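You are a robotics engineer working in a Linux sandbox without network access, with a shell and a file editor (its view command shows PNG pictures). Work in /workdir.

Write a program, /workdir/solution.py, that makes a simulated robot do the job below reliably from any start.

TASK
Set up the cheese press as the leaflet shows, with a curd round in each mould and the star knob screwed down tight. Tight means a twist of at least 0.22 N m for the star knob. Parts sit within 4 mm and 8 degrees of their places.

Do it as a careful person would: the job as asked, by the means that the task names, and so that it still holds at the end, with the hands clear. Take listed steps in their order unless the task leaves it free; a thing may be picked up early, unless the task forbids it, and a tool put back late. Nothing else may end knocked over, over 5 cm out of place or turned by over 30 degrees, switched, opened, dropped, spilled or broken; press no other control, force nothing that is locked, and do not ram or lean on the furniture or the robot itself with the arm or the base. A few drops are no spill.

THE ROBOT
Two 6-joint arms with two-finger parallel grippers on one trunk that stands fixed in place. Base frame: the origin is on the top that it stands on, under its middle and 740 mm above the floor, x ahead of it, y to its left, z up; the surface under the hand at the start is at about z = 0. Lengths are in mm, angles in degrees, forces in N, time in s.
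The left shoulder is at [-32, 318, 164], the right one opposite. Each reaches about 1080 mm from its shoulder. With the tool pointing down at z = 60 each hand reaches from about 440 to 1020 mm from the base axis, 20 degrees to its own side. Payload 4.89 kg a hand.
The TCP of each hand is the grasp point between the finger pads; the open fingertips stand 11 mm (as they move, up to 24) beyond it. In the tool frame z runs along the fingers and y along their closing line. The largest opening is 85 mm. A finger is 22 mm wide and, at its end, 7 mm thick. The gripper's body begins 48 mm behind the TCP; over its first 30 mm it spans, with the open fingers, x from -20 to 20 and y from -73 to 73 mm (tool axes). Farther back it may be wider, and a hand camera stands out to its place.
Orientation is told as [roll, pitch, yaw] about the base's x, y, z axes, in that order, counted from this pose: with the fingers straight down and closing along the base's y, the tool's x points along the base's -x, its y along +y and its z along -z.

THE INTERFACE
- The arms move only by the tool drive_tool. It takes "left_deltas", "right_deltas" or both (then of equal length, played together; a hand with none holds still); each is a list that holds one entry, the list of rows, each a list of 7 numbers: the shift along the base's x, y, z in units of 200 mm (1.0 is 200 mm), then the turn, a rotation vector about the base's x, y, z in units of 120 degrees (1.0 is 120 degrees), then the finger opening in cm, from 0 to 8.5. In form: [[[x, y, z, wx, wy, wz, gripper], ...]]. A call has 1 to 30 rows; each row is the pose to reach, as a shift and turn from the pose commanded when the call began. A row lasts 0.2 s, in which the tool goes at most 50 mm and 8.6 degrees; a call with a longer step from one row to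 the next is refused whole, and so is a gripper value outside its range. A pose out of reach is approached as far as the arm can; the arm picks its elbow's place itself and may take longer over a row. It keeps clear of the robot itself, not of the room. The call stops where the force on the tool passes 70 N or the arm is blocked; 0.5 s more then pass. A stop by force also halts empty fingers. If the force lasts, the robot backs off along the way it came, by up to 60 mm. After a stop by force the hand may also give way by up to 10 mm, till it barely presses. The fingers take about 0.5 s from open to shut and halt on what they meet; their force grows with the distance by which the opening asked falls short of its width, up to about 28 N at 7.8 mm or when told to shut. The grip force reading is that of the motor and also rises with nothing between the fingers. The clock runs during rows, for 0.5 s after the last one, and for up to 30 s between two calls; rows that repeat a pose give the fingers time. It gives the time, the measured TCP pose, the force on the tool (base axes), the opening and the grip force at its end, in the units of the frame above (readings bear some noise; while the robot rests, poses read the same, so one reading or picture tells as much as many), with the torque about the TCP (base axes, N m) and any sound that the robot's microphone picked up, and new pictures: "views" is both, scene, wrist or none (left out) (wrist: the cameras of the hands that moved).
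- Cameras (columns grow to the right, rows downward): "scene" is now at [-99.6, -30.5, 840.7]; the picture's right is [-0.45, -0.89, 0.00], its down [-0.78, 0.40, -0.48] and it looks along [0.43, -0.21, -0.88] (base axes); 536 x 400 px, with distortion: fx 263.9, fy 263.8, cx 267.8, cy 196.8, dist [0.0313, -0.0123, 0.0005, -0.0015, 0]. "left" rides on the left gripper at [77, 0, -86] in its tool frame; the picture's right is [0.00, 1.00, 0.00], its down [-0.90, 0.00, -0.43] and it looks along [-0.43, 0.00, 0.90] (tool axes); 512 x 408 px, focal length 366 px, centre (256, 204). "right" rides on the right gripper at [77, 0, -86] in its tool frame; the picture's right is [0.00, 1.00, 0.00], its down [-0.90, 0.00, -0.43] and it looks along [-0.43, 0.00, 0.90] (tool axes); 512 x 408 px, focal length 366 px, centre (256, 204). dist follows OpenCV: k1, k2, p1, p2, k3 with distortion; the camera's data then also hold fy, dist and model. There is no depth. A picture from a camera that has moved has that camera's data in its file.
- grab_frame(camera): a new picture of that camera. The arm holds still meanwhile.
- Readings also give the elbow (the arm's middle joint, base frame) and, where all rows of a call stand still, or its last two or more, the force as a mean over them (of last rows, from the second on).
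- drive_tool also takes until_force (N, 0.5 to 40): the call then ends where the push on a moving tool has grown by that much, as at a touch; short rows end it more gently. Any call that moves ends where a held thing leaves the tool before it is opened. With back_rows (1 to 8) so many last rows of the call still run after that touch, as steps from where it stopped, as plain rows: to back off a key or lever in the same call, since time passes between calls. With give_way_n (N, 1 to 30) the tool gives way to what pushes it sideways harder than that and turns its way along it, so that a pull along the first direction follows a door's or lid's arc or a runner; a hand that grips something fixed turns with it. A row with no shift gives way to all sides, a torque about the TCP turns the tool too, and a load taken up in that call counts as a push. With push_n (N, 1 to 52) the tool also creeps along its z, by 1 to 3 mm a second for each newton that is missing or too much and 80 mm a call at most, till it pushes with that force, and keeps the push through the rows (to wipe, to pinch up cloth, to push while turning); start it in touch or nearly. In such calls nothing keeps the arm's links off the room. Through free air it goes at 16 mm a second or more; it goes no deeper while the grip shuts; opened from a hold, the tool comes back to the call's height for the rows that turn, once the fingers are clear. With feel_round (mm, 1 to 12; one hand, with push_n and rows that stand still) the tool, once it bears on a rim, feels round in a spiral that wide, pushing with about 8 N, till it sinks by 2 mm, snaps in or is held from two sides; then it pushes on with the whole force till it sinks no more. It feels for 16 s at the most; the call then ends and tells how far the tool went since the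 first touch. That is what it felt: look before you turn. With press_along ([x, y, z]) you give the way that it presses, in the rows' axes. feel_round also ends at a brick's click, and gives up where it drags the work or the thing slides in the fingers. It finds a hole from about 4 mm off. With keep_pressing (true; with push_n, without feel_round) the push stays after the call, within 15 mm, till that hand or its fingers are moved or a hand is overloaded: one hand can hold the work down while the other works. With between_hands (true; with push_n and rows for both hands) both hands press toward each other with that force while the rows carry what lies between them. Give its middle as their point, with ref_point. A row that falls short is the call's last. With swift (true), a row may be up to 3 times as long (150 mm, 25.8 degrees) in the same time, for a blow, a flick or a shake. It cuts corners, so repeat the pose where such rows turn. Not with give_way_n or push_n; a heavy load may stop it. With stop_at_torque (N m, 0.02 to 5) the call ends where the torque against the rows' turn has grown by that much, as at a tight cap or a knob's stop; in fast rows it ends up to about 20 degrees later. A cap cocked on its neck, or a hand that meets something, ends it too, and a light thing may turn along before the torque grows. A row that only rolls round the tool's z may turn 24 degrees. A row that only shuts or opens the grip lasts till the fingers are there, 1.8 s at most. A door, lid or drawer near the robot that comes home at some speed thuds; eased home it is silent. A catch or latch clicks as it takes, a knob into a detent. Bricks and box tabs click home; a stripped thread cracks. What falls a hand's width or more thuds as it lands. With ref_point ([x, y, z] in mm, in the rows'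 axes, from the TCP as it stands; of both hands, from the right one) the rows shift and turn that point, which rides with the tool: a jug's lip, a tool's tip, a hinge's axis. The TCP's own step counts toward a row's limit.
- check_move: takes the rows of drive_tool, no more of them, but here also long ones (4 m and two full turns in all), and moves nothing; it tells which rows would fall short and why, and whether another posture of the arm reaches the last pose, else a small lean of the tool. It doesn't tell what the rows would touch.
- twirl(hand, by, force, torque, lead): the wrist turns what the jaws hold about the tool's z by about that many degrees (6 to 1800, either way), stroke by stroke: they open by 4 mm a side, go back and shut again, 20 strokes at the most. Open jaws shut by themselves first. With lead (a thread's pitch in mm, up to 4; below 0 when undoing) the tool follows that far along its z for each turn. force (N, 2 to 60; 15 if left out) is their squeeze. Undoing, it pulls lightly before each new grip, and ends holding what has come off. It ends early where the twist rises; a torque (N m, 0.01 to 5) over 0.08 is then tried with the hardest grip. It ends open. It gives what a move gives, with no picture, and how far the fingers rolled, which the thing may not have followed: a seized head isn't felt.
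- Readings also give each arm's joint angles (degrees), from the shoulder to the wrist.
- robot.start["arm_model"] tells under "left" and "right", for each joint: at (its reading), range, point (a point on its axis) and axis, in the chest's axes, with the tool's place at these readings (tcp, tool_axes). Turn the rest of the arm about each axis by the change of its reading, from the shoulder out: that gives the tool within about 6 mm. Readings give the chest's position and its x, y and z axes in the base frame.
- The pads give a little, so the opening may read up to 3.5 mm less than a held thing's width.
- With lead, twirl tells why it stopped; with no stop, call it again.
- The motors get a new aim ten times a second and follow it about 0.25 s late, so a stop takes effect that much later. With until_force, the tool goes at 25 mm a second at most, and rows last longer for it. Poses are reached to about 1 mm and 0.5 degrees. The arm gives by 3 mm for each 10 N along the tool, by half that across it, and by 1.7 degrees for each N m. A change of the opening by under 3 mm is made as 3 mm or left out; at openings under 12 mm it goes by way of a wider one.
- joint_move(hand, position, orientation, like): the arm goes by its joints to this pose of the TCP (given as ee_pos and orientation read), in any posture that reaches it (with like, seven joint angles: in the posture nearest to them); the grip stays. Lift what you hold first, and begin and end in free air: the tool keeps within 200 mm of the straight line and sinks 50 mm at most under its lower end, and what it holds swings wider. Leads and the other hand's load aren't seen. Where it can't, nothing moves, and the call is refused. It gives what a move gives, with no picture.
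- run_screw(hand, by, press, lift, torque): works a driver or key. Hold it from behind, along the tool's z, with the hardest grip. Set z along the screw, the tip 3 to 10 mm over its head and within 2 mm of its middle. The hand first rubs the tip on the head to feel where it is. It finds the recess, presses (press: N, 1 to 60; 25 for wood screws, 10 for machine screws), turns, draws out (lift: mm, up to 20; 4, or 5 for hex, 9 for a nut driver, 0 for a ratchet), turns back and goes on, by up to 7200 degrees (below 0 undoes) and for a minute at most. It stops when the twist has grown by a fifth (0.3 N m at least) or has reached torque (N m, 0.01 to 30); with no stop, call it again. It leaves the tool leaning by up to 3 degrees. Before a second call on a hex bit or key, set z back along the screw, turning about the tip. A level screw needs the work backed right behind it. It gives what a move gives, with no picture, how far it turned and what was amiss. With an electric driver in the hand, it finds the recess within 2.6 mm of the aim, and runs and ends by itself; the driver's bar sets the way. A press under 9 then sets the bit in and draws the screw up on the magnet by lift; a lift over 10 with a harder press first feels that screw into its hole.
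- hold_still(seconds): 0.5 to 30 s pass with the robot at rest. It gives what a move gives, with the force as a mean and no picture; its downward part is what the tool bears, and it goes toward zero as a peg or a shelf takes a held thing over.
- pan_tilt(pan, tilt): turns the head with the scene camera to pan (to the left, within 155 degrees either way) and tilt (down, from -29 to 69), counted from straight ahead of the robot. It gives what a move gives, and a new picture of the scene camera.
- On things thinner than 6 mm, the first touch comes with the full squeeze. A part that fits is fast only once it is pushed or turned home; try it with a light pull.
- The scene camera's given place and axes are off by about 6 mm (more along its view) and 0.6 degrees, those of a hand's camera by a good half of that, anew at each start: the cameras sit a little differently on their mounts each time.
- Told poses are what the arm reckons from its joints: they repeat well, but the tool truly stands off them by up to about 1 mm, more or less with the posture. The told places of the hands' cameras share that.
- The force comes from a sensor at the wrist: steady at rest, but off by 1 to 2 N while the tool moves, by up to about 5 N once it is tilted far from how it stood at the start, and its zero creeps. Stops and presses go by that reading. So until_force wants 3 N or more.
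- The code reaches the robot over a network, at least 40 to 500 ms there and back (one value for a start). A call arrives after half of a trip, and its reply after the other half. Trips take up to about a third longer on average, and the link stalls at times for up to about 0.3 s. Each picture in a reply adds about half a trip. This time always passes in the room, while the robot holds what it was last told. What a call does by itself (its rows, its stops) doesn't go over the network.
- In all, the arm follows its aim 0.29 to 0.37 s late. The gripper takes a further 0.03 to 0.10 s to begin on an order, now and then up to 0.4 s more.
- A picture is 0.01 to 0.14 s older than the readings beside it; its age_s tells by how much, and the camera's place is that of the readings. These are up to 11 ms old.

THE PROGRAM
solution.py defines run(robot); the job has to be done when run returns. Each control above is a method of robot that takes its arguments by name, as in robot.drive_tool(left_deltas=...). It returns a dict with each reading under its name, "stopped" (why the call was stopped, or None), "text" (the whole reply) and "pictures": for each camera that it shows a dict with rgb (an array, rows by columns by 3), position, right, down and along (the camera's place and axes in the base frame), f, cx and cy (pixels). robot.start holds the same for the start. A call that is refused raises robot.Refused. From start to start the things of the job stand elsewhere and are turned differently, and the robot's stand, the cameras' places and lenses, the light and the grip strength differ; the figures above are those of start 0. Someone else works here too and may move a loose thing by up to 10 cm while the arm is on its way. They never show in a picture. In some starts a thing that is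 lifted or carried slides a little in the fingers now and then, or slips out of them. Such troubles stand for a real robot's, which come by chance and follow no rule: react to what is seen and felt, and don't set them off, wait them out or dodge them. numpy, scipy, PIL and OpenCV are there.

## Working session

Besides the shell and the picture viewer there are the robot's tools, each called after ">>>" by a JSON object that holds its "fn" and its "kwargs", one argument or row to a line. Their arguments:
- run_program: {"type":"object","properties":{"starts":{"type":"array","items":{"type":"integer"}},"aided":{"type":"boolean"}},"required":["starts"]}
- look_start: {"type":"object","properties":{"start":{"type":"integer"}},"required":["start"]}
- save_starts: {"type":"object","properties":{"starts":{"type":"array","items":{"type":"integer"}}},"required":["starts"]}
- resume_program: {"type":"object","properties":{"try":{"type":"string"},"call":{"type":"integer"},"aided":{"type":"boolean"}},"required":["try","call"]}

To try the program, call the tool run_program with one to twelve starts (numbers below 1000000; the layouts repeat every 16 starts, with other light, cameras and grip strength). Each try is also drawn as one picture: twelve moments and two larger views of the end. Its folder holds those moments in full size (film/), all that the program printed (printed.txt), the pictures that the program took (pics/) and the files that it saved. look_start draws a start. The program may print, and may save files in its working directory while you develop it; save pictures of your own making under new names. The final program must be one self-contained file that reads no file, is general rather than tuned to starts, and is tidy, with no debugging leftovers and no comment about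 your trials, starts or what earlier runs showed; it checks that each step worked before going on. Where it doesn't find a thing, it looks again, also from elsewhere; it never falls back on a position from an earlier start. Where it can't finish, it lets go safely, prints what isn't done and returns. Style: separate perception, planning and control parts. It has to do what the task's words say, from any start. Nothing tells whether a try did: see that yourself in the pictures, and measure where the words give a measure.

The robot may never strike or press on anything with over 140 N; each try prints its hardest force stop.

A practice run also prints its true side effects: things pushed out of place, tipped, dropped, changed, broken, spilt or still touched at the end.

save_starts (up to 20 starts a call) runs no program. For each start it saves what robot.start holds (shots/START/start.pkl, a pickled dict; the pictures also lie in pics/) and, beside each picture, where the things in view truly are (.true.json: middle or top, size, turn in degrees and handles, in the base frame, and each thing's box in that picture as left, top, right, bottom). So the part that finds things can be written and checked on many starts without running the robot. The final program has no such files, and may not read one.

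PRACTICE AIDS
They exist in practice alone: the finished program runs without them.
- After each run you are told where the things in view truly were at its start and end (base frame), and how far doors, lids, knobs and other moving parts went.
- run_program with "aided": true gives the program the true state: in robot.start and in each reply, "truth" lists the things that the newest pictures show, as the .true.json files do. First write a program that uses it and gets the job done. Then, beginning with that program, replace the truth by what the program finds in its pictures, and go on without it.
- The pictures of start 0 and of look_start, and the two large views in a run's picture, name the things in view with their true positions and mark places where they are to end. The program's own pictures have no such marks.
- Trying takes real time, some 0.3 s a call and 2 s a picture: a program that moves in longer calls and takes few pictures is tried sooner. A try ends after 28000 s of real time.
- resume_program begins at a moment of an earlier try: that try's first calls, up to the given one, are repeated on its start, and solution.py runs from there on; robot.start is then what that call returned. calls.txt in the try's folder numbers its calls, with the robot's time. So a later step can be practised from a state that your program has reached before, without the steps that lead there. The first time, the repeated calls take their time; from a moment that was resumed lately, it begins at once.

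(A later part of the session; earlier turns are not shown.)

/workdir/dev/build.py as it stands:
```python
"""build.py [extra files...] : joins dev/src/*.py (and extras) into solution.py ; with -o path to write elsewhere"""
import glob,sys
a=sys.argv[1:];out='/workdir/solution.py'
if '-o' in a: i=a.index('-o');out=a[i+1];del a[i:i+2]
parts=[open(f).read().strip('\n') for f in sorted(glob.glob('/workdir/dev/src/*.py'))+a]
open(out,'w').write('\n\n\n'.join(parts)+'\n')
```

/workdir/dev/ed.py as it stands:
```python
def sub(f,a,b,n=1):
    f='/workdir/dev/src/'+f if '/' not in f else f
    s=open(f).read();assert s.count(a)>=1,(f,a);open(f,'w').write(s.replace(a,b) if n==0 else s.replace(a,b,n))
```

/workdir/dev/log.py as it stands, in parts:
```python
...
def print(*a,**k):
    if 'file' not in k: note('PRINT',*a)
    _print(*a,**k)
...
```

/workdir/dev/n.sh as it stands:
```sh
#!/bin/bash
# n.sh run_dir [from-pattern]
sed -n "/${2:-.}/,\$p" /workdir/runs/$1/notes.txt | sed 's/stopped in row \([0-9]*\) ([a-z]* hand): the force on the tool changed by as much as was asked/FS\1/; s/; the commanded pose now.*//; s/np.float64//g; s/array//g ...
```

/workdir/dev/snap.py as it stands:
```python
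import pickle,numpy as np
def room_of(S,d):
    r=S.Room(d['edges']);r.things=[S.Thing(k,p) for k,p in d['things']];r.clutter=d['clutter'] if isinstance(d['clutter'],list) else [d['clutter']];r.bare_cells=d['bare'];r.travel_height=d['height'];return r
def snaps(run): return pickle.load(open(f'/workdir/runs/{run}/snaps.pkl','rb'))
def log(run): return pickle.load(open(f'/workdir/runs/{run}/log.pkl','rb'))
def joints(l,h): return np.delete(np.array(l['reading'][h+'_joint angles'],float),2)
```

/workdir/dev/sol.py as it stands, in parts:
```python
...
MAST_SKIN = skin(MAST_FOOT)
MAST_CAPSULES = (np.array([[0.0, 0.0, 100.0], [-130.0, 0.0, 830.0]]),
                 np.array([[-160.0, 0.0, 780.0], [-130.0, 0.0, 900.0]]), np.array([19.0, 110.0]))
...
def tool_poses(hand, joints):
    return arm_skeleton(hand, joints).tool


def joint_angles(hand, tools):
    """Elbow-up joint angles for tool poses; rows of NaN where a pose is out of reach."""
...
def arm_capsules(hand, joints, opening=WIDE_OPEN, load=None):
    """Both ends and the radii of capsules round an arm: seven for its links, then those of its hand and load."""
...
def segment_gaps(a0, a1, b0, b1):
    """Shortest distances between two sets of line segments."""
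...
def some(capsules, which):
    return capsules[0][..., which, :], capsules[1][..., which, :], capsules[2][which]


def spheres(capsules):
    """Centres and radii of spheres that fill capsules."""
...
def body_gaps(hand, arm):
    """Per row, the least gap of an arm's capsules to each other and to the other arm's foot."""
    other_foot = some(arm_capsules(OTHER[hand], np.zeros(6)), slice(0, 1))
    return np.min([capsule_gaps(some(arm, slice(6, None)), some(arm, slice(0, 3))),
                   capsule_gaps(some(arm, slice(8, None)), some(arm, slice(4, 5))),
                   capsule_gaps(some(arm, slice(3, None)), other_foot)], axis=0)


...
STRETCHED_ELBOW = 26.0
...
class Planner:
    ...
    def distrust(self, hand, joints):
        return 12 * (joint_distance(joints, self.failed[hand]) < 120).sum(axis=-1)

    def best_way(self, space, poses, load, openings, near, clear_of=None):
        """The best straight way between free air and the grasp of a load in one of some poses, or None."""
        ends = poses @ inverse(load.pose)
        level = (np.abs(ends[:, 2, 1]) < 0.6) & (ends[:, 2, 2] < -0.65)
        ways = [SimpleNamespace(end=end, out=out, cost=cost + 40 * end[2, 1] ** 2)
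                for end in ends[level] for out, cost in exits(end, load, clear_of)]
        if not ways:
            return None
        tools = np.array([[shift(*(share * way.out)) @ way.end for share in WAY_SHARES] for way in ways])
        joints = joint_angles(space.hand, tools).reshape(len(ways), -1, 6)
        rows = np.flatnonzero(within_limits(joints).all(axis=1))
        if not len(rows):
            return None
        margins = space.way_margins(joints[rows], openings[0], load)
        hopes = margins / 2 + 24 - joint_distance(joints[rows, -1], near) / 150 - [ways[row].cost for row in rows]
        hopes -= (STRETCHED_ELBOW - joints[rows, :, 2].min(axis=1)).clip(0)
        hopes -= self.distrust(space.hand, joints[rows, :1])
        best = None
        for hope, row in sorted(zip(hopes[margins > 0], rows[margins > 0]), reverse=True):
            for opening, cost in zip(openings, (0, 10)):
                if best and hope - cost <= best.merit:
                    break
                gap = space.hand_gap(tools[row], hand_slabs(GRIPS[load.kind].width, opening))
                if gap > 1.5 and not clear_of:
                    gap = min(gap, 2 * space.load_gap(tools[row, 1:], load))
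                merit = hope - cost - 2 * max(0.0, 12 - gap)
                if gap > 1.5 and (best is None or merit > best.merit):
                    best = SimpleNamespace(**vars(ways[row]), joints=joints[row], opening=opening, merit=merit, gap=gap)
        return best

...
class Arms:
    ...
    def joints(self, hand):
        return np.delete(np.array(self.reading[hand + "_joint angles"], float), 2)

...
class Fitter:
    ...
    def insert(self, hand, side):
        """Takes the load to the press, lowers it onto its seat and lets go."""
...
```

```bash
cd /workdir/dev; cat > /tmp/a.py <<'E'
import sys;sys.path.insert(0,'/workdir/dev')
import sol as S,snap,numpy as np
from sol import *
np.set_printoptions(precision=1,suppress=True,linewidth=200)
L={l['n']:l for l in snap.log('037_start35')}
for n,z in((266,34),(277,36),(288,90),(296,None)):
    l=L[n];jl,jr=snap.joints(l,'left'),snap.joints(l,'right');T=tool_poses('left',jl)[0]
    print(n,jl,jr,T[:3,3],T[:3,2])
    for zz in ([T[2,3],100,60,40,30] if z else [T[2,3]]):
        T2=T.copy();T2[2,3]=zz;j=joint_angles('left',T2)
        a=arm_capsules('left',j);b=arm_capsules('right',jr)
        g=segment_gaps(a[0][0][:,None],a[1][0][:,None],b[0][0][None],b[1][0][None])-a[2][:,None]-b[2][None]
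        i,k=np.unravel_index(g.argmin(),g.shape)
        m=segment_gaps(a[0][0][:,None],a[1][0][:,None],MAST_CAPSULES[0][None],MAST_CAPSULES[1][None])-a[2][:,None]-MAST_CAPSULES[2][None]
        c,r=spheres(some(a,slice(1,None)));d=cKDTree(MAST_SKIN).query(c[0])[0]-r
        print('  z',round(zz),j[0],'other',round(g.min()),i,k,'mast',m[2:].min().round(),np.unravel_index(m[2:].argmin(),m[2:].shape),'foot',d.min().round(),c[0][d.argmin()],'body',body_gaps('left',a).round())
E
python3 /tmp/a.py
```

```text
266 [ 73.1  34.   78.6 112.4  90.1  15.2] [-159.4  -21.8   61.9   39.9   90.3  -96.2] [ 135.3 -287.4  123.2] [ 0.  0. -1.]
  z 123 [ 73.1  34.   78.6 112.4  90.1  15.2] other 21 9 0 mast 93.0 (np.int64(1), np.int64(0)) foot 204.0 [  92.2 -219.1  222.5] body [21.]
  z 100 [ 73.1  35.3  80.1 115.2  90.1  15.2] other 21 9 0 mast 87.0 (np.int64(1), np.int64(0)) foot 193.0 [  92.2 -219.1  199.2] body [21.]
  z 60 [ 73.1  37.8  82.4 120.   90.1  15.2] other 21 9 0 mast 75.0 (np.int64(1), np.int64(0)) foot 179.0 [  92.2 -219.1  159.2] body [21.]
  z 40 [ 73.1  39.3  83.2 122.3  90.1  15.2] other 21 9 0 mast 69.0 (np.int64(1), np.int64(0)) foot 175.0 [  92.2 -219.1  139.2] body [21.]
  z 30 [ 73.1  40.   83.6 123.4  90.1  15.2] other 21 9 0 mast 66.0 (np.int64(1), np.int64(0)) foot 173.0 [  92.2 -219.1  129.2] body [21.]
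277 [  73.1   33.8   78.8  112.8   90.  -165.2] [-159.5  -21.8   61.9   39.9   90.3  -96.3] [ 135.  -287.9  124.8] [ 0. -0. -1.]
  z 125 [  73.1   33.8   78.8  112.8   90.  -165.2] other 20 9 0 mast 94.0 (np.int64(1), np.int64(0)) foot 231.0 [ 112.9 -251.9  216.6] body [20.]
  z 100 [  73.1   35.2   80.4  115.8   90.  -165.2] other 20 9 0 mast 87.0 (np.int64(1), np.int64(0)) foot 222.0 [ 112.9 -251.9  191.9] body [20.]
  z 60 [  73.1   37.7   82.6  120.6   90.  -165.2] other 20 9 0 mast 76.0 (np.int64(1), np.int64(0)) foot 210.0 [ 102.8 -181.9  301.7] body [20.]
  z 40 [  73.1   39.2   83.5  122.9   90.  -165.2] other 20 9 0 mast 70.0 (np.int64(1), np.int64(0)) foot 195.0 [ 102.8 -181.9  281.7] body [20.]
  z 30 [  73.1   39.9   83.9  124.    90.  -165.2] other 20 9 0 mast 67.0 (np.int64(1), np.int64(0)) foot 188.0 [ 102.8 -181.9  271.7] body [20.]
288 [ 75.5  30.4  98.1 157.7  98.5  14.9] [-159.4  -21.8   61.9   39.9   90.3  -96.2] [ 146.7 -307.4  126.3] [ 0.3 -0.4 -0.9]
  z 126 [ 75.5  30.4  98.1 157.7  98.5  14.9] other 16 9 0 mast 88.0 (np.int64(4), np.int64(0)) foot 153.0 [  58.7 -110.3  281.7] body [16.]
  z 100 [ 75.5  32.7  99.1 161.   98.5  14.9] other 16 9 0 mast 84.0 (np.int64(4), np.int64(0)) foot 130.0 [  58.7 -110.3  255.3] body [16.]
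  z 60 [ 75.5  36.5 100.2 165.9  98.5  14.9] other 16 9 0 mast 78.0 (np.int64(1), np.int64(0)) foot 96.0 [  58.7 -110.3  215.3] body [16.]
  z 40 [ 75.5  38.6 100.5 168.3  98.5  14.9] other 16 9 0 mast 68.0 (np.int64(1), np.int64(0)) foot 81.0 [  58.7 -110.3  195.3] body [16.]
  z 30 [ 75.5  39.6 100.6 169.4  98.5  14.9] other 16 9 0 mast 63.0 (np.int64(1), np.int64(0)) foot 74.0 [  58.7 -110.3  185.3] body [16.]
296 [ 74.7  36.3  96.4 147.3  94.2  15.7] [-159.5  -21.8   61.9   39.9   90.3  -96.3] [ 131.9 -283.3   32.2] [ 0.1 -0.2 -1. ]
  z 32 [ 74.7  36.3  96.4 147.3  94.2  15.7] other 30 9 0 mast 80.0 (np.int64(1), np.int64(0)) foot 124.0 [  70.6 -126.6  238.2] body [30.]
```

```bash
cd /workdir/dev; export OMP_NUM_THREADS=1 OPENBLAS_NUM_THREADS=1; cat t9.py; python3 build.py -o sol.py; (timeout 500 python3 t9.py 0 1 2 3 4 5 6 7 > /tmp/p_old_a.txt 2>&1 & timeout 500 python3 t9.py 8 9 10 11 12 13 14 15 > /tmp/p_old_b.txt 2>&1; wait); cat /tmp/p_old_a.txt /tmp/p_old_b.txt | cut -c1-260
```

```text
import sol as S,numpy as np,sys,time
for k in dir(S): globals()[k]=getattr(S,k)
exec(open('aid_truth.py').read());exec(open('aid.py').read())
def bare(room):
    st=np.arange(-1290.,1291,30);c=S.lattice(st,st);c=c[room.within_edges(c).min(1)>20]
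    return c[np.min([np.linalg.norm(c-FOOT[h][:2],axis=1) for h in HANDS],0)>130]
def desc(p): return f"{p.hand[0].upper()}{p.grasp.tilt or ''}"+(f"c{p.grasp.cost:.0f}" if p.thing.kind in('pan','bar') else '')+f"[{p.pick.gap:.0f}{'s' if p.pick.opening!=GRIPS[p.thing.kind].approaches[0] else ''};{p.place.gap:.0f};{p.merit:.0f}]"
def sim(room):
    room.bare_cells=bare(room);press=Press();press.base=room.all('base')[0];pl=Planner(room);out=[]
    post={h:folded([40 if h=='left' else 0],[0])[0] for h in HANDS}
    for kind in STEPS:
        loose=[t for t in room.all(kind) if t not in press.parts.values()];d=kind[:3]+':'
        if not loose: out.append(d+'absent');press.parts[kind,press.sides(kind)[0]]=Thing(kind,press.seat(kind,press.sides(kind)[0]));continue
        for _ in range(3):
            P=[p for t in loose for side in press.sides(kind) for p in [pl.direct(t,press.goal(kind,side),post)] if p]
            if P:
                p=max(P,key=lambda p:p.merit);d+=desc(p);t,side=p.thing,p.goal.side;break
            side=press.sides(kind)[0];t=loose[0]
            p=pl.staged(t,press.goal(kind,side),post)
            if not p: d+='FAIL';break
            d+=desc(p)+'>';t.pose=p.place.end@inverse(p.grasp.pose)
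        t.pose=press.seat(kind,side);press.parts[kind,side]=t;out.append(d)
    return out
if __name__=='__main__' or True:
  for s in map(int,sys.argv[1:]):
    t0=time.time();out=sim(layout_room(s));print(s,f'{time.time()-t0:.0f}s',' '.join(out),flush=True)
0 5s pan:Lc0[30;7;52] mou:L[20;9;66] mou:L[30;9;63] cur:R[30;20;69] cur:R[12;20;65] fol:L[30;16;73] fol:R[30;20;70] bar:Lc0[30;8;63] spr:L[22;5;58] was:R[13;9;49] kno:R15[2;30;8]>L[30;18;73]
1 5s pan:Lc0[30;7;62] mou:L[30;9;67] mou:L[30;9;63] cur:R[7;20;51] cur:R[6;20;45] fol:R[30;20;70] fol:R[30;16;69] bar:Lc0[24;8;63] spr:L[30;5;58] was:L[30;9;66] kno:R[30;18;57]
2 4s pan:Lc0[30;7;59] mou:L[30;9;67] mou:L[30;9;65] cur:R[30;20;70] cur:R15[30;20;49] fol:L[30;19;72] fol:R[30;16;70] bar:Lc0[30;8;62] spr:R[12;5;56] was:R[13;9;50] kno:R[13;18;60]
3 4s pan:Lc0[10;7;49] mou:L[30;9;68] mou:L[30;9;65] cur:R[30;20;71] cur:R[30;20;64] fol:L[30;19;72] fol:R[30;16;67] bar:Lc24[30;12;35] spr:R-45.0[3;5;10] was:R[13;9;66] kno:R[30;18;70]
4 3s pan:Lc0[30;7;58] mou:L[30;9;66] mou:L[30;9;62] cur:R[30;20;71] cur:R[12;20;57] fol:R[30;20;71] fol:R[30;16;67] bar:Lc0[7;8;54] spr:L[30;5;58] was:R[18;9;65] kno:R[4;18;55]
5 5s pan:Lc0[30;7;58] mou:L[30;9;67] mou:R-15[21;17;48] cur:L[27;20;71] cur:R[30;20;67] fol:R[30;20;71] fol:R[30;20;70] bar:Lc0[29;8;59] spr:L[24;5;59] was:L[13;9;68] kno:R[8;18;63]
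6 5s pan:Lc0[26;7;44] mou:L[30;9;66] mou:L[25;9;59] cur:R[30;20;65] cur:R[7;20;59] fol:R[30;20;69] fol:L[30;16;54] bar:Lc0[30;8;64] spr:R[30;5;54] was:R[17;9;65] kno:L[16;18;72]
7 5s pan:Lc0[30;7;49] mou:L[30;9;66] mou:L[30;9;62] cur:R[30;20;71] cur:L[30;20;68] fol:L[30;19;73] fol:R[30;16;70] bar:Lc0[4s;8;39] spr:R[30;5;55] was:L[30;9;68] kno:R[30;18;65]
8 5s pan:Lc0[12;7;60] mou:L[30;9;65] mou:R[30;9;58] cur:L[12;20;72] cur:L[22;12;71] fol:L[30;20;72] fol:L-15[10;21;55] bar:Lc0[30;8;64] spr:L[18;5;58] was:R[30;9;65] kno:L[27;18;68]
9 3s pan:Lc0[30;7;61] mou:L[30;9;66] mou:L[30;9;61] cur:R[30;20;71] cur:L[8;20;47] fol:L[30;16;74] fol:L[30;19;73] bar:Lc0[30;8;62] spr:R[30;5;52] was:L[30;9;67] kno:R[14;18;71]
10 5s pan:Rc0[30;7;56] mou:L[30;9;67] mou:L[30;9;64] cur:R[30;20;71] cur:L[9;20;63] fol:L[20;20;73] fol:R[30;20;63] bar:Lc0[18;8;66] spr:L-30[11;5;31] was:R[21;9;64] kno:L[24;18;64]
11 3s pan:Rc0[30;7;55] mou:L[30;9;65] mou:L[30;9;63] cur:L[30;20;61] cur:L[30;12;55] fol:L[30;20;71] fol:L[30;16;58] bar:Lc0[30;8;64] spr:L[17;5;58] was:L[8;9;58] kno:R[23;17;63]
12 3s pan:Lc0[30;7;45] mou:L[30;9;66] mou:L[30;9;59] cur:R[12;20;71] cur:R[12;20;69] fol:R[13;20;72] fol:L[30;16;71] bar:Lc0[22;8;65] spr:L[19;5;59] was:L[30;9;48] kno:R[30;18;69]
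13 3s pan:Lc0[30;7;61] mou:L[30;9;67] mou:L[28;9;63] cur:R[12;20;68] cur:R[8;20;57] fol:L[30;16;72] fol:R[30;20;71] bar:Lc0[30;8;63] spr:R[30;5;43] was:L-15[30;9;51] kno:R[7;18;62]
14 6s pan:Lc0[30;7;58] mou:L[30;9;63] mou:R[30;9;60] cur:R[30;20;62] cur:L-15[7;12;43] fol:L[30;20;72] fol:R[30;20;71] bar:Lc0[30;8;64] spr:R-45.0[6;5;17] was:L[12;9;64] kno:R[30;18;67]
15 5s pan:Lc0[30;7;62] mou:L[30;9;67] mou:L[30;9;63] cur:L[30;14;73] cur:R[30;20;69] fol:L[30;16;73] fol:R[30;20;70] bar:Lc0[13;8;65] spr:L[14;5;57] was:L-15[30;9;53] kno:R[27;18;70]
```

```bash
cd /workdir/dev; export OMP_NUM_THREADS=1 OPENBLAS_NUM_THREADS=1; python3 - <<'E'
from ed import sub
sub('30_grasp.py','''        hopes -= (STRETCHED_ELBOW - joints[rows, :, 2].min(axis=1)).clip(0)
''','''        hopes -= (STRETCHED_ELBOW - joints[rows, :, 2].min(axis=1)).clip(0) + 1.5 * (10 - margins).clip(0)
''')
sub('30_grasp.py','return 12 * (joint_distance','return 16 * (joint_distance')
E
python3 build.py -o sol.py; (timeout 500 python3 t9.py 0 1 2 3 4 5 6 7 > /tmp/p_new_a.txt 2>&1 & timeout 500 python3 t9.py 8 9 10 11 12 13 14 15 > /tmp/p_new_b.txt 2>&1; wait); diff <(cat /tmp/p_old_?.txt | cut -d' ' -f1,3- | tr ' ' '\n') <(cat /tmp/p_new_?.txt | cut -d' ' -f1,3-| tr ' ' '\n') | grep '[<>]' | paste - - | head -30; python3 build.py log.py; rm -rf /tmp/src_041; cp -r src /tmp/src_041
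```

```text
< was:R[13;9;49]	> was:R15[12;9;39]
< kno:R[30;18;57]	> kno:R[30;18;53]
< was:R[13;9;50]	< kno:R[13;18;60]
> was:R15[13;9;47]	> kno:R[13;18;59]
< bar:Lc24[30;12;35]	> bar:Lc24[30;12;27]
< pan:Lc0[30;7;49]	> pan:Lc0[30;7;41]
< cur:L[8;20;47]	> cur:L-15[8;12;48]
< spr:R[30;5;43]	> spr:R15[30;5;41]
```

>>> {"fn": "run_program", "kwargs": {
  "starts": [34,40,41,43,44,45,46,47]
}}

```text
start 34: the program ran to its end; ended at 768 s after 312 calls; force stops 0; side effects: none; picture: runs/041_start34/film.png
truly, at the start (base frame, mm): drip pan middle [-3.0, -179.0, 12.0], turned 52.0 degrees; cheese mould middle [348.0, -186.0, 28.0], turned 25.0 degrees; curd round middle [558.0, -535.0, 23.0], turned 84.0 degrees; wooden follower middle [478.0, -243.0, 26.0], turned -67.0 degrees; cheese mould middle [384.0, -47.0, 28.0], turned 151.0 degrees; wooden follower middle [658.0, -325.0, 26.0], turned -148.0 degrees; press bar middle [178.0, -69.0, 8.0], turned -167.0 degrees; press spring middle [433.0, -396.0, 15.0], turned -169.0 degrees; thrust washer middle [440.0, -540.0, 11.0], turned -142.0 degrees; star knob middle [381.0, -449.0, 17.0], turned 2.0 degrees; leaflet middle [592.0, 103.0, 133.0], turned -32.0 degrees; cheese slate middle [411.0, -490.0, 3.0], turned -45.0 degrees; drying board middle [547.0, -400.0, 14.0], turned -45.0 degrees; press base middle [272.0, -294.0, 91.0], turned -45.0 degrees
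truly, at the end (base frame, mm): drip pan middle [272.0, -294.0, 37.0], turned -45.0 degrees; cheese mould middle [309.0, -331.0, 57.0], turned -125.0 degrees; curd round middle [309.0, -331.0, 55.0], turned 162.0 degrees; wooden follower middle [308.0, -331.0, 104.0], turned -22.0 degrees; cheese mould middle [235.0, -257.0, 57.0], turned -135.0 degrees; curd round middle [235.0, -256.0, 55.0], turned -102.0 degrees; wooden follower middle [235.0, -257.0, 104.0], turned -148.0 degrees; press bar middle [271.0, -295.0, 120.0], turned 135.0 degrees; press spring middle [270.0, -294.0, 143.0], turned -124.0 degrees; thrust washer middle [271.0, -294.0, 163.0], turned 173.0 degrees; star knob middle [271.0, -294.0, 178.0], turned -89.0 degrees; press base middle [271.0, -294.0, 91.0], turned -45.0 degrees; cheese slate middle [411.0, -490.0, 3.0], turned -45.0 degrees; drying board middle [547.0, -400.0, 14.0], turned -45.0 degrees
The press is set up and its knob is tight.

start 40: the program ran to its end; ended at 1045 s after 403 calls; force stops 0; side effects: none; picture: runs/041_start40/film.png
truly, at the start (base frame, mm): drip pan middle [248.0, 253.0, 12.0], turned 4.0 degrees; cheese mould middle [238.0, 366.0, 28.0], turned 82.0 degrees; curd round middle [125.0, -177.0, 29.0], turned -91.0 degrees; wooden follower middle [102.0, 14.0, 26.0], turned -83.0 degrees; cheese mould middle [467.0, 245.0, 28.0], turned -91.0 degrees; curd round middle [105.0, 95.0, 23.0], turned 159.0 degrees; wooden follower middle [260.0, -179.0, 26.0], turned -89.0 degrees; press bar middle [436.0, 36.0, 8.0], turned -145.0 degrees; press spring middle [357.0, -85.0, 15.0], turned 29.0 degrees; thrust washer middle [525.0, -255.0, 5.0], turned 8.0 degrees; star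 knob middle [268.0, -306.0, 11.0], turned -139.0 degrees; leaflet middle [672.0, 103.0, 133.0], turned -78.0 degrees; drying board middle [354.0, -220.0, 14.0], turned -90.0 degrees; mortar middle [769.0, -545.0, 45.0], turned -20.0 degrees; press base middle [234.0, 50.0, 91.0], turned -90.0 degrees
truly, at the end (base frame, mm): drip pan middle [233.0, 51.0, 37.0], turned -90.0 degrees; cheese mould middle [233.0, 103.0, 57.0], turned -178.0 degrees; wooden follower middle [233.0, 102.0, 104.0], turned -129.0 degrees; cheese mould middle [234.0, 0.0, 57.0], turned -86.0 degrees; wooden follower middle [234.0, 0.0, 104.0], turned -44.0 degrees; press bar middle [233.0, 51.0, 120.0], turned -89.0 degrees; press spring middle [234.0, 50.0, 143.0], turned 105.0 degrees; star knob middle [233.0, 51.0, 178.0], turned 101.0 degrees; press base middle [233.0, 51.0, 91.0], turned -90.0 degrees; cheese slate middle [147.0, -193.0, 3.0], turned -100.0 degrees; drying board middle [354.0, -220.0, 14.0], turned -90.0 degrees
Setback: the mould does not go in.
Setback: the right arm was stopped: stopped in row 5 (right hand): the held thing left the tool; the commanded pose is now the measured one.
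Setback: the curd has slipped out of the fingers.
Setback: the right arm was stopped: stopped in row 6 (right hand): the held thing left the tool; the commanded pose is now the measured one.
Setback: the washer has slipped out of the fingers.
Setback: the right arm was stopped: stopped in row 6 (right hand): the held thing left the tool; the commanded pose is now the measured one.
Setback: the washer has slipped out of the fingers.
Setback: the right arm was stopped: stopped in row 5 (right hand): the held thing left the tool; the commanded pose is now the measured one.
Setback: the washer has slipped out of the fingers.
The press is set up and its knob is tight.

start 41: the program ran to its end; ended at 926 s after 366 calls; force stops 0; side effects: none; picture: runs/041_start41/film.png
truly, at the start (base frame, mm): drip pan middle [51.0, -157.0, 12.0], turned 49.0 degrees; cheese mould middle [213.0, -22.0, 28.0], turned 42.0 degrees; curd round middle [453.0, -460.0, 23.0], turned -140.0 degrees; wooden follower middle [461.0, -216.0, 26.0], turned -70.0 degrees; cheese mould middle [238.0, 131.0, 28.0], turned -41.0 degrees; wooden follower middle [422.0, -111.0, 26.0], turned 70.0 degrees; press bar middle [352.0, 54.0, 8.0], turned 62.0 degrees; press spring middle [379.0, -550.0, 15.0], turned -110.0 degrees; thrust washer middle [389.0, -53.0, 5.0], turned 56.0 degrees; star knob middle [572.0, -326.0, 19.0], turned 9.0 degrees; leaflet middle [637.0, 80.0, 133.0], turned -45.0 degrees; press base middle [272.0, -223.0, 91.0], turned -45.0 degrees; drying board middle [596.0, -304.0, 14.0], turned -37.0 degrees
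truly, at the end (base frame, mm): drip pan middle [271.0, -224.0, 37.0], turned -45.0 degrees; cheese mould middle [233.0, -187.0, 57.0], turned 77.0 degrees; wooden follower middle [308.0, -260.0, 104.0], turned -69.0 degrees; cheese mould middle [308.0, -260.0, 57.0], turned -161.0 degrees; curd round middle [308.0, -259.0, 56.0], turned 85.0 degrees; wooden follower middle [233.0, -187.0, 104.0], turned 70.0 degrees; press bar middle [272.0, -224.0, 120.0], turned -44.0 degrees; press spring middle [271.0, -222.0, 143.0], turned -78.0 degrees; thrust washer middle [271.0, -223.0, 163.0], turned 51.0 degrees; star knob middle [271.0, -224.0, 178.0], turned -96.0 degrees; press base middle [271.0, -224.0, 91.0], turned -45.0 degrees; cheese slate middle [257.0, -442.0, 3.0], turned -75.0 degrees
Setback: the right arm was stopped: stopped in row 6 (right hand): the held thing left the tool; the commanded pose is now the measured one.
Setback: the curd has slipped out of the fingers.
Setback: no hand can take the knob as it was seen.
The press is set up and its knob is tight.

start 43: the program ran to its end; ended at 768 s after 317 calls; force stops 0; side effects: none; picture: runs/041_start43/film.png
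truly, at the start (base frame, mm): drip pan middle [60.0, 251.0, 12.0], turned 169.0 degrees; cheese mould middle [276.0, 191.0, 28.0], turned -52.0 degrees; wooden follower middle [292.0, -432.0, 26.0], turned 59.0 degrees; cheese mould middle [422.0, 233.0, 28.0], turned 58.0 degrees; curd round middle [-31.0, -301.0, 23.0], turned -179.0 degrees; wooden follower middle [229.0, -255.0, 26.0], turned -90.0 degrees; press bar middle [372.0, -62.0, 8.0], turned 68.0 degrees; press spring middle [284.0, -97.0, 15.0], turned 84.0 degrees; thrust washer middle [221.0, -167.0, 5.0], turned 95.0 degrees; star knob middle [7.0, -105.0, 11.0], turned 59.0 degrees; leaflet middle [680.0, -50.0, 133.0], turned -73.0 degrees; mortar middle [719.0, -595.0, 45.0], turned -20.0 degrees; drying board middle [304.0, -270.0, 14.0], turned -90.0 degrees
truly, at the end (base frame, mm): drip pan middle [184.0, 0.0, 37.0], turned -91.0 degrees; cheese mould middle [185.0, 53.0, 57.0], turned -112.0 degrees; wooden follower middle [185.0, 52.0, 104.0], turned 73.0 degrees; cheese mould middle [183.0, -51.0, 57.0], turned 72.0 degrees; curd round middle [183.0, -50.0, 56.0], turned -150.0 degrees; wooden follower middle [183.0, -52.0, 104.0], turned -62.0 degrees; press bar middle [183.0, -1.0, 120.0], turned 89.0 degrees; press spring middle [184.0, 1.0, 143.0], turned 129.0 degrees; thrust washer middle [185.0, 0.0, 163.0], turned 80.0 degrees; star knob middle [184.0, 0.0, 178.0], turned -59.0 degrees; press base middle [184.0, 0.0, 91.0], turned -91.0 degrees; cheese slate middle [144.0, -237.0, 3.0], turned -90.0 degrees; drying board middle [304.0, -270.0, 14.0], turned -90.0 degrees
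A rest was left out: there is no free way for the left arm.
The press is set up and its knob is tight.

start 44: the program ran to its end; ended at 828 s after 337 calls; force stops 0; side effects: none; picture: runs/041_start44/film.png
truly, at the start (base frame, mm): drip pan middle [16.0, -240.0, 12.0], turned 128.0 degrees; cheese mould middle [88.0, 149.0, 28.0], turned -132.0 degrees; curd round middle [368.0, -372.0, 29.0], turned -48.0 degrees; wooden follower middle [424.0, -312.0, 26.0], turned -45.0 degrees; cheese mould middle [198.0, -9.0, 28.0], turned -93.0 degrees; curd round middle [482.0, -445.0, 29.0], turned 91.0 degrees; wooden follower middle [573.0, -121.0, 26.0], turned 172.0 degrees; press bar middle [438.0, -124.0, 8.0], turned -67.0 degrees; press spring middle [372.0, -161.0, 15.0], turned 59.0 degrees; star knob middle [538.0, -544.0, 11.0], turned 74.0 degrees; leaflet middle [682.0, 102.0, 133.0], turned -45.0 degrees; cheese slate middle [411.0, -420.0, 3.0], turned -45.0 degrees; drying board middle [547.0, -330.0, 14.0], turned -45.0 degrees; press base middle [272.0, -223.0, 91.0], turned -45.0 degrees
truly, at the end (base frame, mm): drip pan middle [271.0, -223.0, 37.0], turned -45.0 degrees; cheese mould middle [234.0, -185.0, 57.0], turned -37.0 degrees; wooden follower middle [307.0, -261.0, 104.0], turned -31.0 degrees; cheese mould middle [307.0, -260.0, 57.0], turned -151.0 degrees; wooden follower middle [235.0, -186.0, 104.0], turned 141.0 degrees; press bar middle [271.0, -225.0, 120.0], turned -46.0 degrees; press spring middle [271.0, -224.0, 143.0], turned 28.0 degrees; thrust washer middle [271.0, -223.0, 163.0], turned -167.0 degrees; star knob middle [271.0, -224.0, 178.0], turned 6.0 degrees; press base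 middle [271.0, -224.0, 91.0], turned -45.0 degrees; cheese slate middle [411.0, -420.0, 3.0], turned -45.0 degrees; drying board middle [547.0, -330.0, 14.0], turned -45.0 degrees
Setback: the mould is not between the fingers.
The press is set up and its knob is tight.

start 45: the program ran to its end; ended at 950 s after 372 calls; force stops 0; side effects: none; picture: runs/041_start45/film.png
truly, at the start (base frame, mm): drip pan middle [5.0, -223.0, 12.0], turned 60.0 degrees; cheese mould middle [322.0, -92.0, 28.0], turned 39.0 degrees; curd round middle [382.0, -500.0, 29.0], turned -137.0 degrees; wooden follower middle [452.0, -227.0, 26.0], turned -55.0 degrees; cheese mould middle [165.0, -21.0, 28.0], turned -100.0 degrees; curd round middle [417.0, -565.0, 27.0], turned -10.0 degrees; wooden follower middle [597.0, -266.0, 26.0], turned 31.0 degrees; press bar middle [415.0, -133.0, 8.0], turned -114.0 degrees; press spring middle [535.0, -548.0, 15.0], turned -156.0 degrees; star knob middle [460.0, -346.0, 19.0], turned 63.0 degrees; leaflet middle [666.0, -4.0, 133.0], turned -58.0 degrees; cheese slate middle [413.0, -488.0, 3.0], turned -46.0 degrees; drying board middle [540.0, -385.0, 14.0], turned -38.0 degrees; press base middle [272.0, -294.0, 91.0], turned -45.0 degrees
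truly, at the end (base frame, mm): drip pan middle [270.0, -293.0, 37.0], turned 135.0 degrees; cheese mould middle [233.0, -256.0, 57.0], turned 70.0 degrees; wooden follower middle [307.0, -330.0, 105.0], turned -57.0 degrees; cheese mould middle [307.0, -329.0, 57.0], turned 61.0 degrees; wooden follower middle [234.0, -256.0, 104.0], turned 45.0 degrees; press bar middle [271.0, -294.0, 120.0], turned 134.0 degrees; press spring middle [270.0, -294.0, 143.0], turned 139.0 degrees; thrust washer middle [271.0, -293.0, 163.0], turned 106.0 degrees; star knob middle [271.0, -293.0, 178.0], turned 4.0 degrees; press base middle [271.0, -293.0, 91.0], turned -45.0 degrees; cheese slate middle [413.0, -488.0, 3.0], turned -46.0 degrees; drying board middle [540.0, -385.0, 14.0], turned -38.0 degrees
Setback: the hand was stopped on its way to the pan.
Setback: the left arm was stopped: stopped in row 5 (left hand): the held thing left the tool; the commanded pose is now the measured one.
Setback: the mould has slipped out of the fingers.
Setback: the left arm was stopped: stopped in row 6 (left hand): the held thing left the tool; the commanded pose is now the measured one.
Setback: the mould has slipped out of the fingers.
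Setback: the spring is not between the fingers.
Setback: the spring is not where it was seen.
The press is set up and its knob is tight.

start 46: the program ran to its end; ended at 709 s after 334 calls; force stops 0; side effects: none; picture: runs/041_start46/film.png
truly, at the start (base frame, mm): drip pan middle [206.0, 220.0, 12.0], turned -88.0 degrees; cheese mould middle [437.0, 268.0, 28.0], turned 53.0 degrees; wooden follower middle [449.0, -284.0, 26.0], turned -44.0 degrees; cheese mould middle [49.0, 187.0, 28.0], turned -79.0 degrees; wooden follower middle [422.0, -190.0, 26.0], turned 86.0 degrees; press bar middle [417.0, 26.0, 8.0], turned 34.0 degrees; press spring middle [276.0, -362.0, 9.0], turned 91.0 degrees; thrust washer middle [199.0, -315.0, 11.0], turned 29.0 degrees; star knob middle [28.0, -148.0, 11.0], turned -158.0 degrees; press base middle [234.0, -50.0, 91.0], turned -90.0 degrees; leaflet middle [723.0, -71.0, 133.0], turned -70.0 degrees; drying board middle [333.0, -311.0, 14.0], turned -90.0 degrees
truly, at the end (base frame, mm): drip pan middle [233.0, -51.0, 37.0], turned -90.0 degrees; cheese mould middle [234.0, 1.0, 57.0], turned -127.0 degrees; wooden follower middle [234.0, 1.0, 105.0], turned -29.0 degrees; cheese mould middle [233.0, -103.0, 57.0], turned -89.0 degrees; wooden follower middle [233.0, -103.0, 105.0], turned 102.0 degrees; press bar middle [234.0, -51.0, 121.0], turned 90.0 degrees; press spring middle [276.0, -362.0, 9.0], turned 91.0 degrees; thrust washer middle [199.0, -315.0, 11.0], turned 29.0 degrees; star knob middle [28.0, -148.0, 11.0], turned -158.0 degrees; drying board middle [333.0, -311.0, 14.0], turned -90.0 degrees; cheese slate middle [212.0, -336.0, 3.0], turned -96.0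 degrees; press base middle [234.0, -50.0, 91.0], turned -90.0 degrees
Setback: no hand can take the spring as it was seen.
Setback: no hand can take the spring as it was seen.
Setback: no hand can take the spring as it was seen.
Setback: no hand can take the spring as it was seen.
Setback: no hand can take the spring as it was seen.
Setback: no hand can take the spring as it was seen.
Setback: no hand can take the spring as it was seen.
Setback: no hand can take the spring as it was seen.
Setback: no hand can take the spring as it was seen.
Setback: no hand can take the spring as it was seen.
Setback: no hand can take the spring as it was seen.
Stopped: the spring could not be fitted. Not done: spring, washer, knob.

start 47: the program ran to its end; ended at 835 s after 323 calls; force stops 0; side effects: none; picture: runs/041_start47/film.png
truly, at the start (base frame, mm): drip pan middle [-4.0, -222.0, 12.0], turned -119.0 degrees; cheese mould middle [329.0, 3.0, 28.0], turned -68.0 degrees; curd round middle [517.0, -164.0, 23.0], turned 54.0 degrees; wooden follower middle [458.0, -118.0, 26.0], turned 44.0 degrees; cheese mould middle [223.0, 59.0, 28.0], turned -157.0 degrees; curd round middle [553.0, -495.0, 23.0], turned 119.0 degrees; wooden follower middle [665.0, -182.0, 26.0], turned 145.0 degrees; press bar middle [333.0, -121.0, 8.0], turned 128.0 degrees; press spring middle [436.0, -246.0, 15.0], turned -178.0 degrees; star knob middle [662.0, -438.0, 11.0], turned -176.0 degrees; leaflet middle [520.0, 146.0, 133.0], turned -64.0 degrees; cheese slate middle [411.0, -420.0, 3.0], turned -45.0 degrees; drying board middle [547.0, -330.0, 14.0], turned -45.0 degrees; press base middle [271.0, -224.0, 91.0], turned -45.0 degrees
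truly, at the end (base frame, mm): drip pan middle [271.0, -225.0, 37.0], turned 135.0 degrees; cheese mould middle [308.0, -261.0, 57.0], turned 142.0 degrees; curd round middle [308.0, -260.0, 55.0], turned 51.0 degrees; wooden follower middle [234.0, -188.0, 104.0], turned 44.0 degrees; cheese mould middle [234.0, -188.0, 57.0], turned -81.0 degrees; wooden follower middle [308.0, -261.0, 104.0], turned 160.0 degrees; press bar middle [270.0, -224.0, 120.0], turned 136.0 degrees; press spring middle [270.0, -224.0, 143.0], turned -133.0 degrees; star knob middle [271.0, -224.0, 178.0], turned 102.0 degrees; press base middle [271.0, -224.0, 91.0], turned -45.0 degrees; cheese slate middle [411.0, -420.0, 3.0], turned -45.0 degrees; drying board middle [547.0, -330.0, 14.0], turned -45.0 degrees
A viewpoint was left out: the left arm did not get through.
The press is set up and its knob is tight.
```

```bash
cd /workdir/dev; ./n.sh 041_start46 "STEP spring" 200 | head -40; python3 - <<'E'
import snap
L=snap.log('041_start46');print([(l['n'],l['tag']) for l in L][-40:])
E
```

```text
248@510 STEP spring
248@510 plan spring left push [-0. -101. 0.] 2 2
250@517 locate spring [[0.51, 0.51], [0.71, 0.53], [0.68, 0.55], [0.69, 0.61], [0.57, 0.5]]
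250@517 hover spring 8.4 [268.5 -357.3 9.6] 90.0
257@535 locate spring [[0.59, 0.59], [0.79, 0.61], [0.56, 0.41], [0.51, 0.42], [0.59, 0.5]]
257@535 PRINT Setback: no hand can take the spring as it was seen.
257@535 plan spring left push [0.5 -101. 0. ] 3 3
259@542 locate spring [[0.4, 0.4], [0.69, 0.55], [0.61, 0.5], [0.63, 0.53], [0.67, 0.57]]
259@542 hover spring 7.9 [264.7 -358.9 9.7] 90.0
259@542 plan spring right -45.0 0 4 7
259@542 rest left [0. -5. 40. 35. 90. 64.] -80
262@553 locate spring [[0.52, 0.52], [0.77, 0.58], [0.61, 0.45], [0.62, 0.47], [0.55, 0.43]]
262@553 hover spring 10.2 [272. -364. 5.1] 90.7
262@553 rest right [16. -22. 62. 40. 90. -6.9] -40
270@575 locate spring [[0.64, 0.64], [0.79, 0.63], [0.54, 0.4], [0.48, 0.4], [0.49, 0.4]]
270@575 PRINT Setback: no hand can take the spring as it was seen.
277@590 locate spring [[0.67, 0.67], [0.74, 0.59], [0.59, 0.47], [0.5, 0.41], [0.5, 0.42]]
277@590 PRINT Setback: no hand can take the spring as it was seen.
284@605 locate spring [[0.5, 0.5], [0.82, 0.66], [0.6, 0.46], [0.58, 0.49], [0.47, 0.39]]
284@605 PRINT Setback: no hand can take the spring as it was seen.
291@619 locate spring [[0.65, 0.65], [0.76, 0.61], [0.6, 0.48], [0.54, 0.44], [0.57, 0.48]]
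291@619 PRINT Setback: no hand can take the spring as it was seen.
298@633 locate spring [[0.57, 0.57], [0.73, 0.58], [0.61, 0.48], [0.6, 0.51], [0.49, 0.41]]
298@633 PRINT Setback: no hand can take the spring as it was seen.
305@647 locate spring [[0.51, 0.51], [0.79, 0.64], [0.62, 0.5], [0.53, 0.45], [0.52, 0.44]]
305@647 PRINT Setback: no hand can take the spring as it was seen.
312@662 locate spring [[0.61, 0.61], [0.86, 0.7], [0.58, 0.45], [0.5, 0.42], [0.5, 0.41]]
312@662 PRINT Setback: no hand can take the spring as it was seen.
319@678 locate spring [[0.64, 0.64], [0.78, 0.62], [0.54, 0.41], [0.52, 0.43], [0.49, 0.4]]
319@678 PRINT Setback: no hand can take the spring as it was seen.
326@692 locate spring [[0.37, 0.37], [0.76, 0.61], [0.6, 0.47], [0.56, 0.47], [0.5, 0.42]]
326@692 PRINT Setback: no hand can take the spring as it was seen.
333@706 locate spring [[0.67, 0.67], [0.84, 0.69], [0.59, 0.46], [0.58, 0.5], [0.46, 0.39]]
333@706 PRINT Setback: no hand can take the spring as it was seen.
333@706 PRINT Stopped: the spring could not be fitted. Not done: spring, washer, knob.
[(236, 'check_load'), (238, 'check_load'), (241, 'check_load'), (248, 'confirm'), (250, 'reach'), (252, 'view_from'), (254, 'view_from'), (257, 'view_from'), (259, 'reach'), (262, 'reach'), (265, 'view_from'), (268, 'view_from'), (270, 'view_from'), (272, 'view_from'), (274, 'view_from'), (277, 'view_from'), (279, 'view_from'), (282, 'view_from'), (284, 'view_from'), (286, 'view_from'), (288, 'view_from'), (291, 'view_from'), (293, 'view_from'), (296, 'view_from'), (298, 'view_from'), (300, 'view_from'), (302, 'view_from'), (305, 'view_from'), (307, 'view_from'), (310, 'view_from'), (312, 'view_from'), (314, 'view_from'), (316, 'view_from'), (319, 'view_from'), (321, 'view_from'), (324,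 'view_from'), (326, 'view_from'), (328, 'view_from'), (330, 'view_from'), (333, 'view_from')]
```

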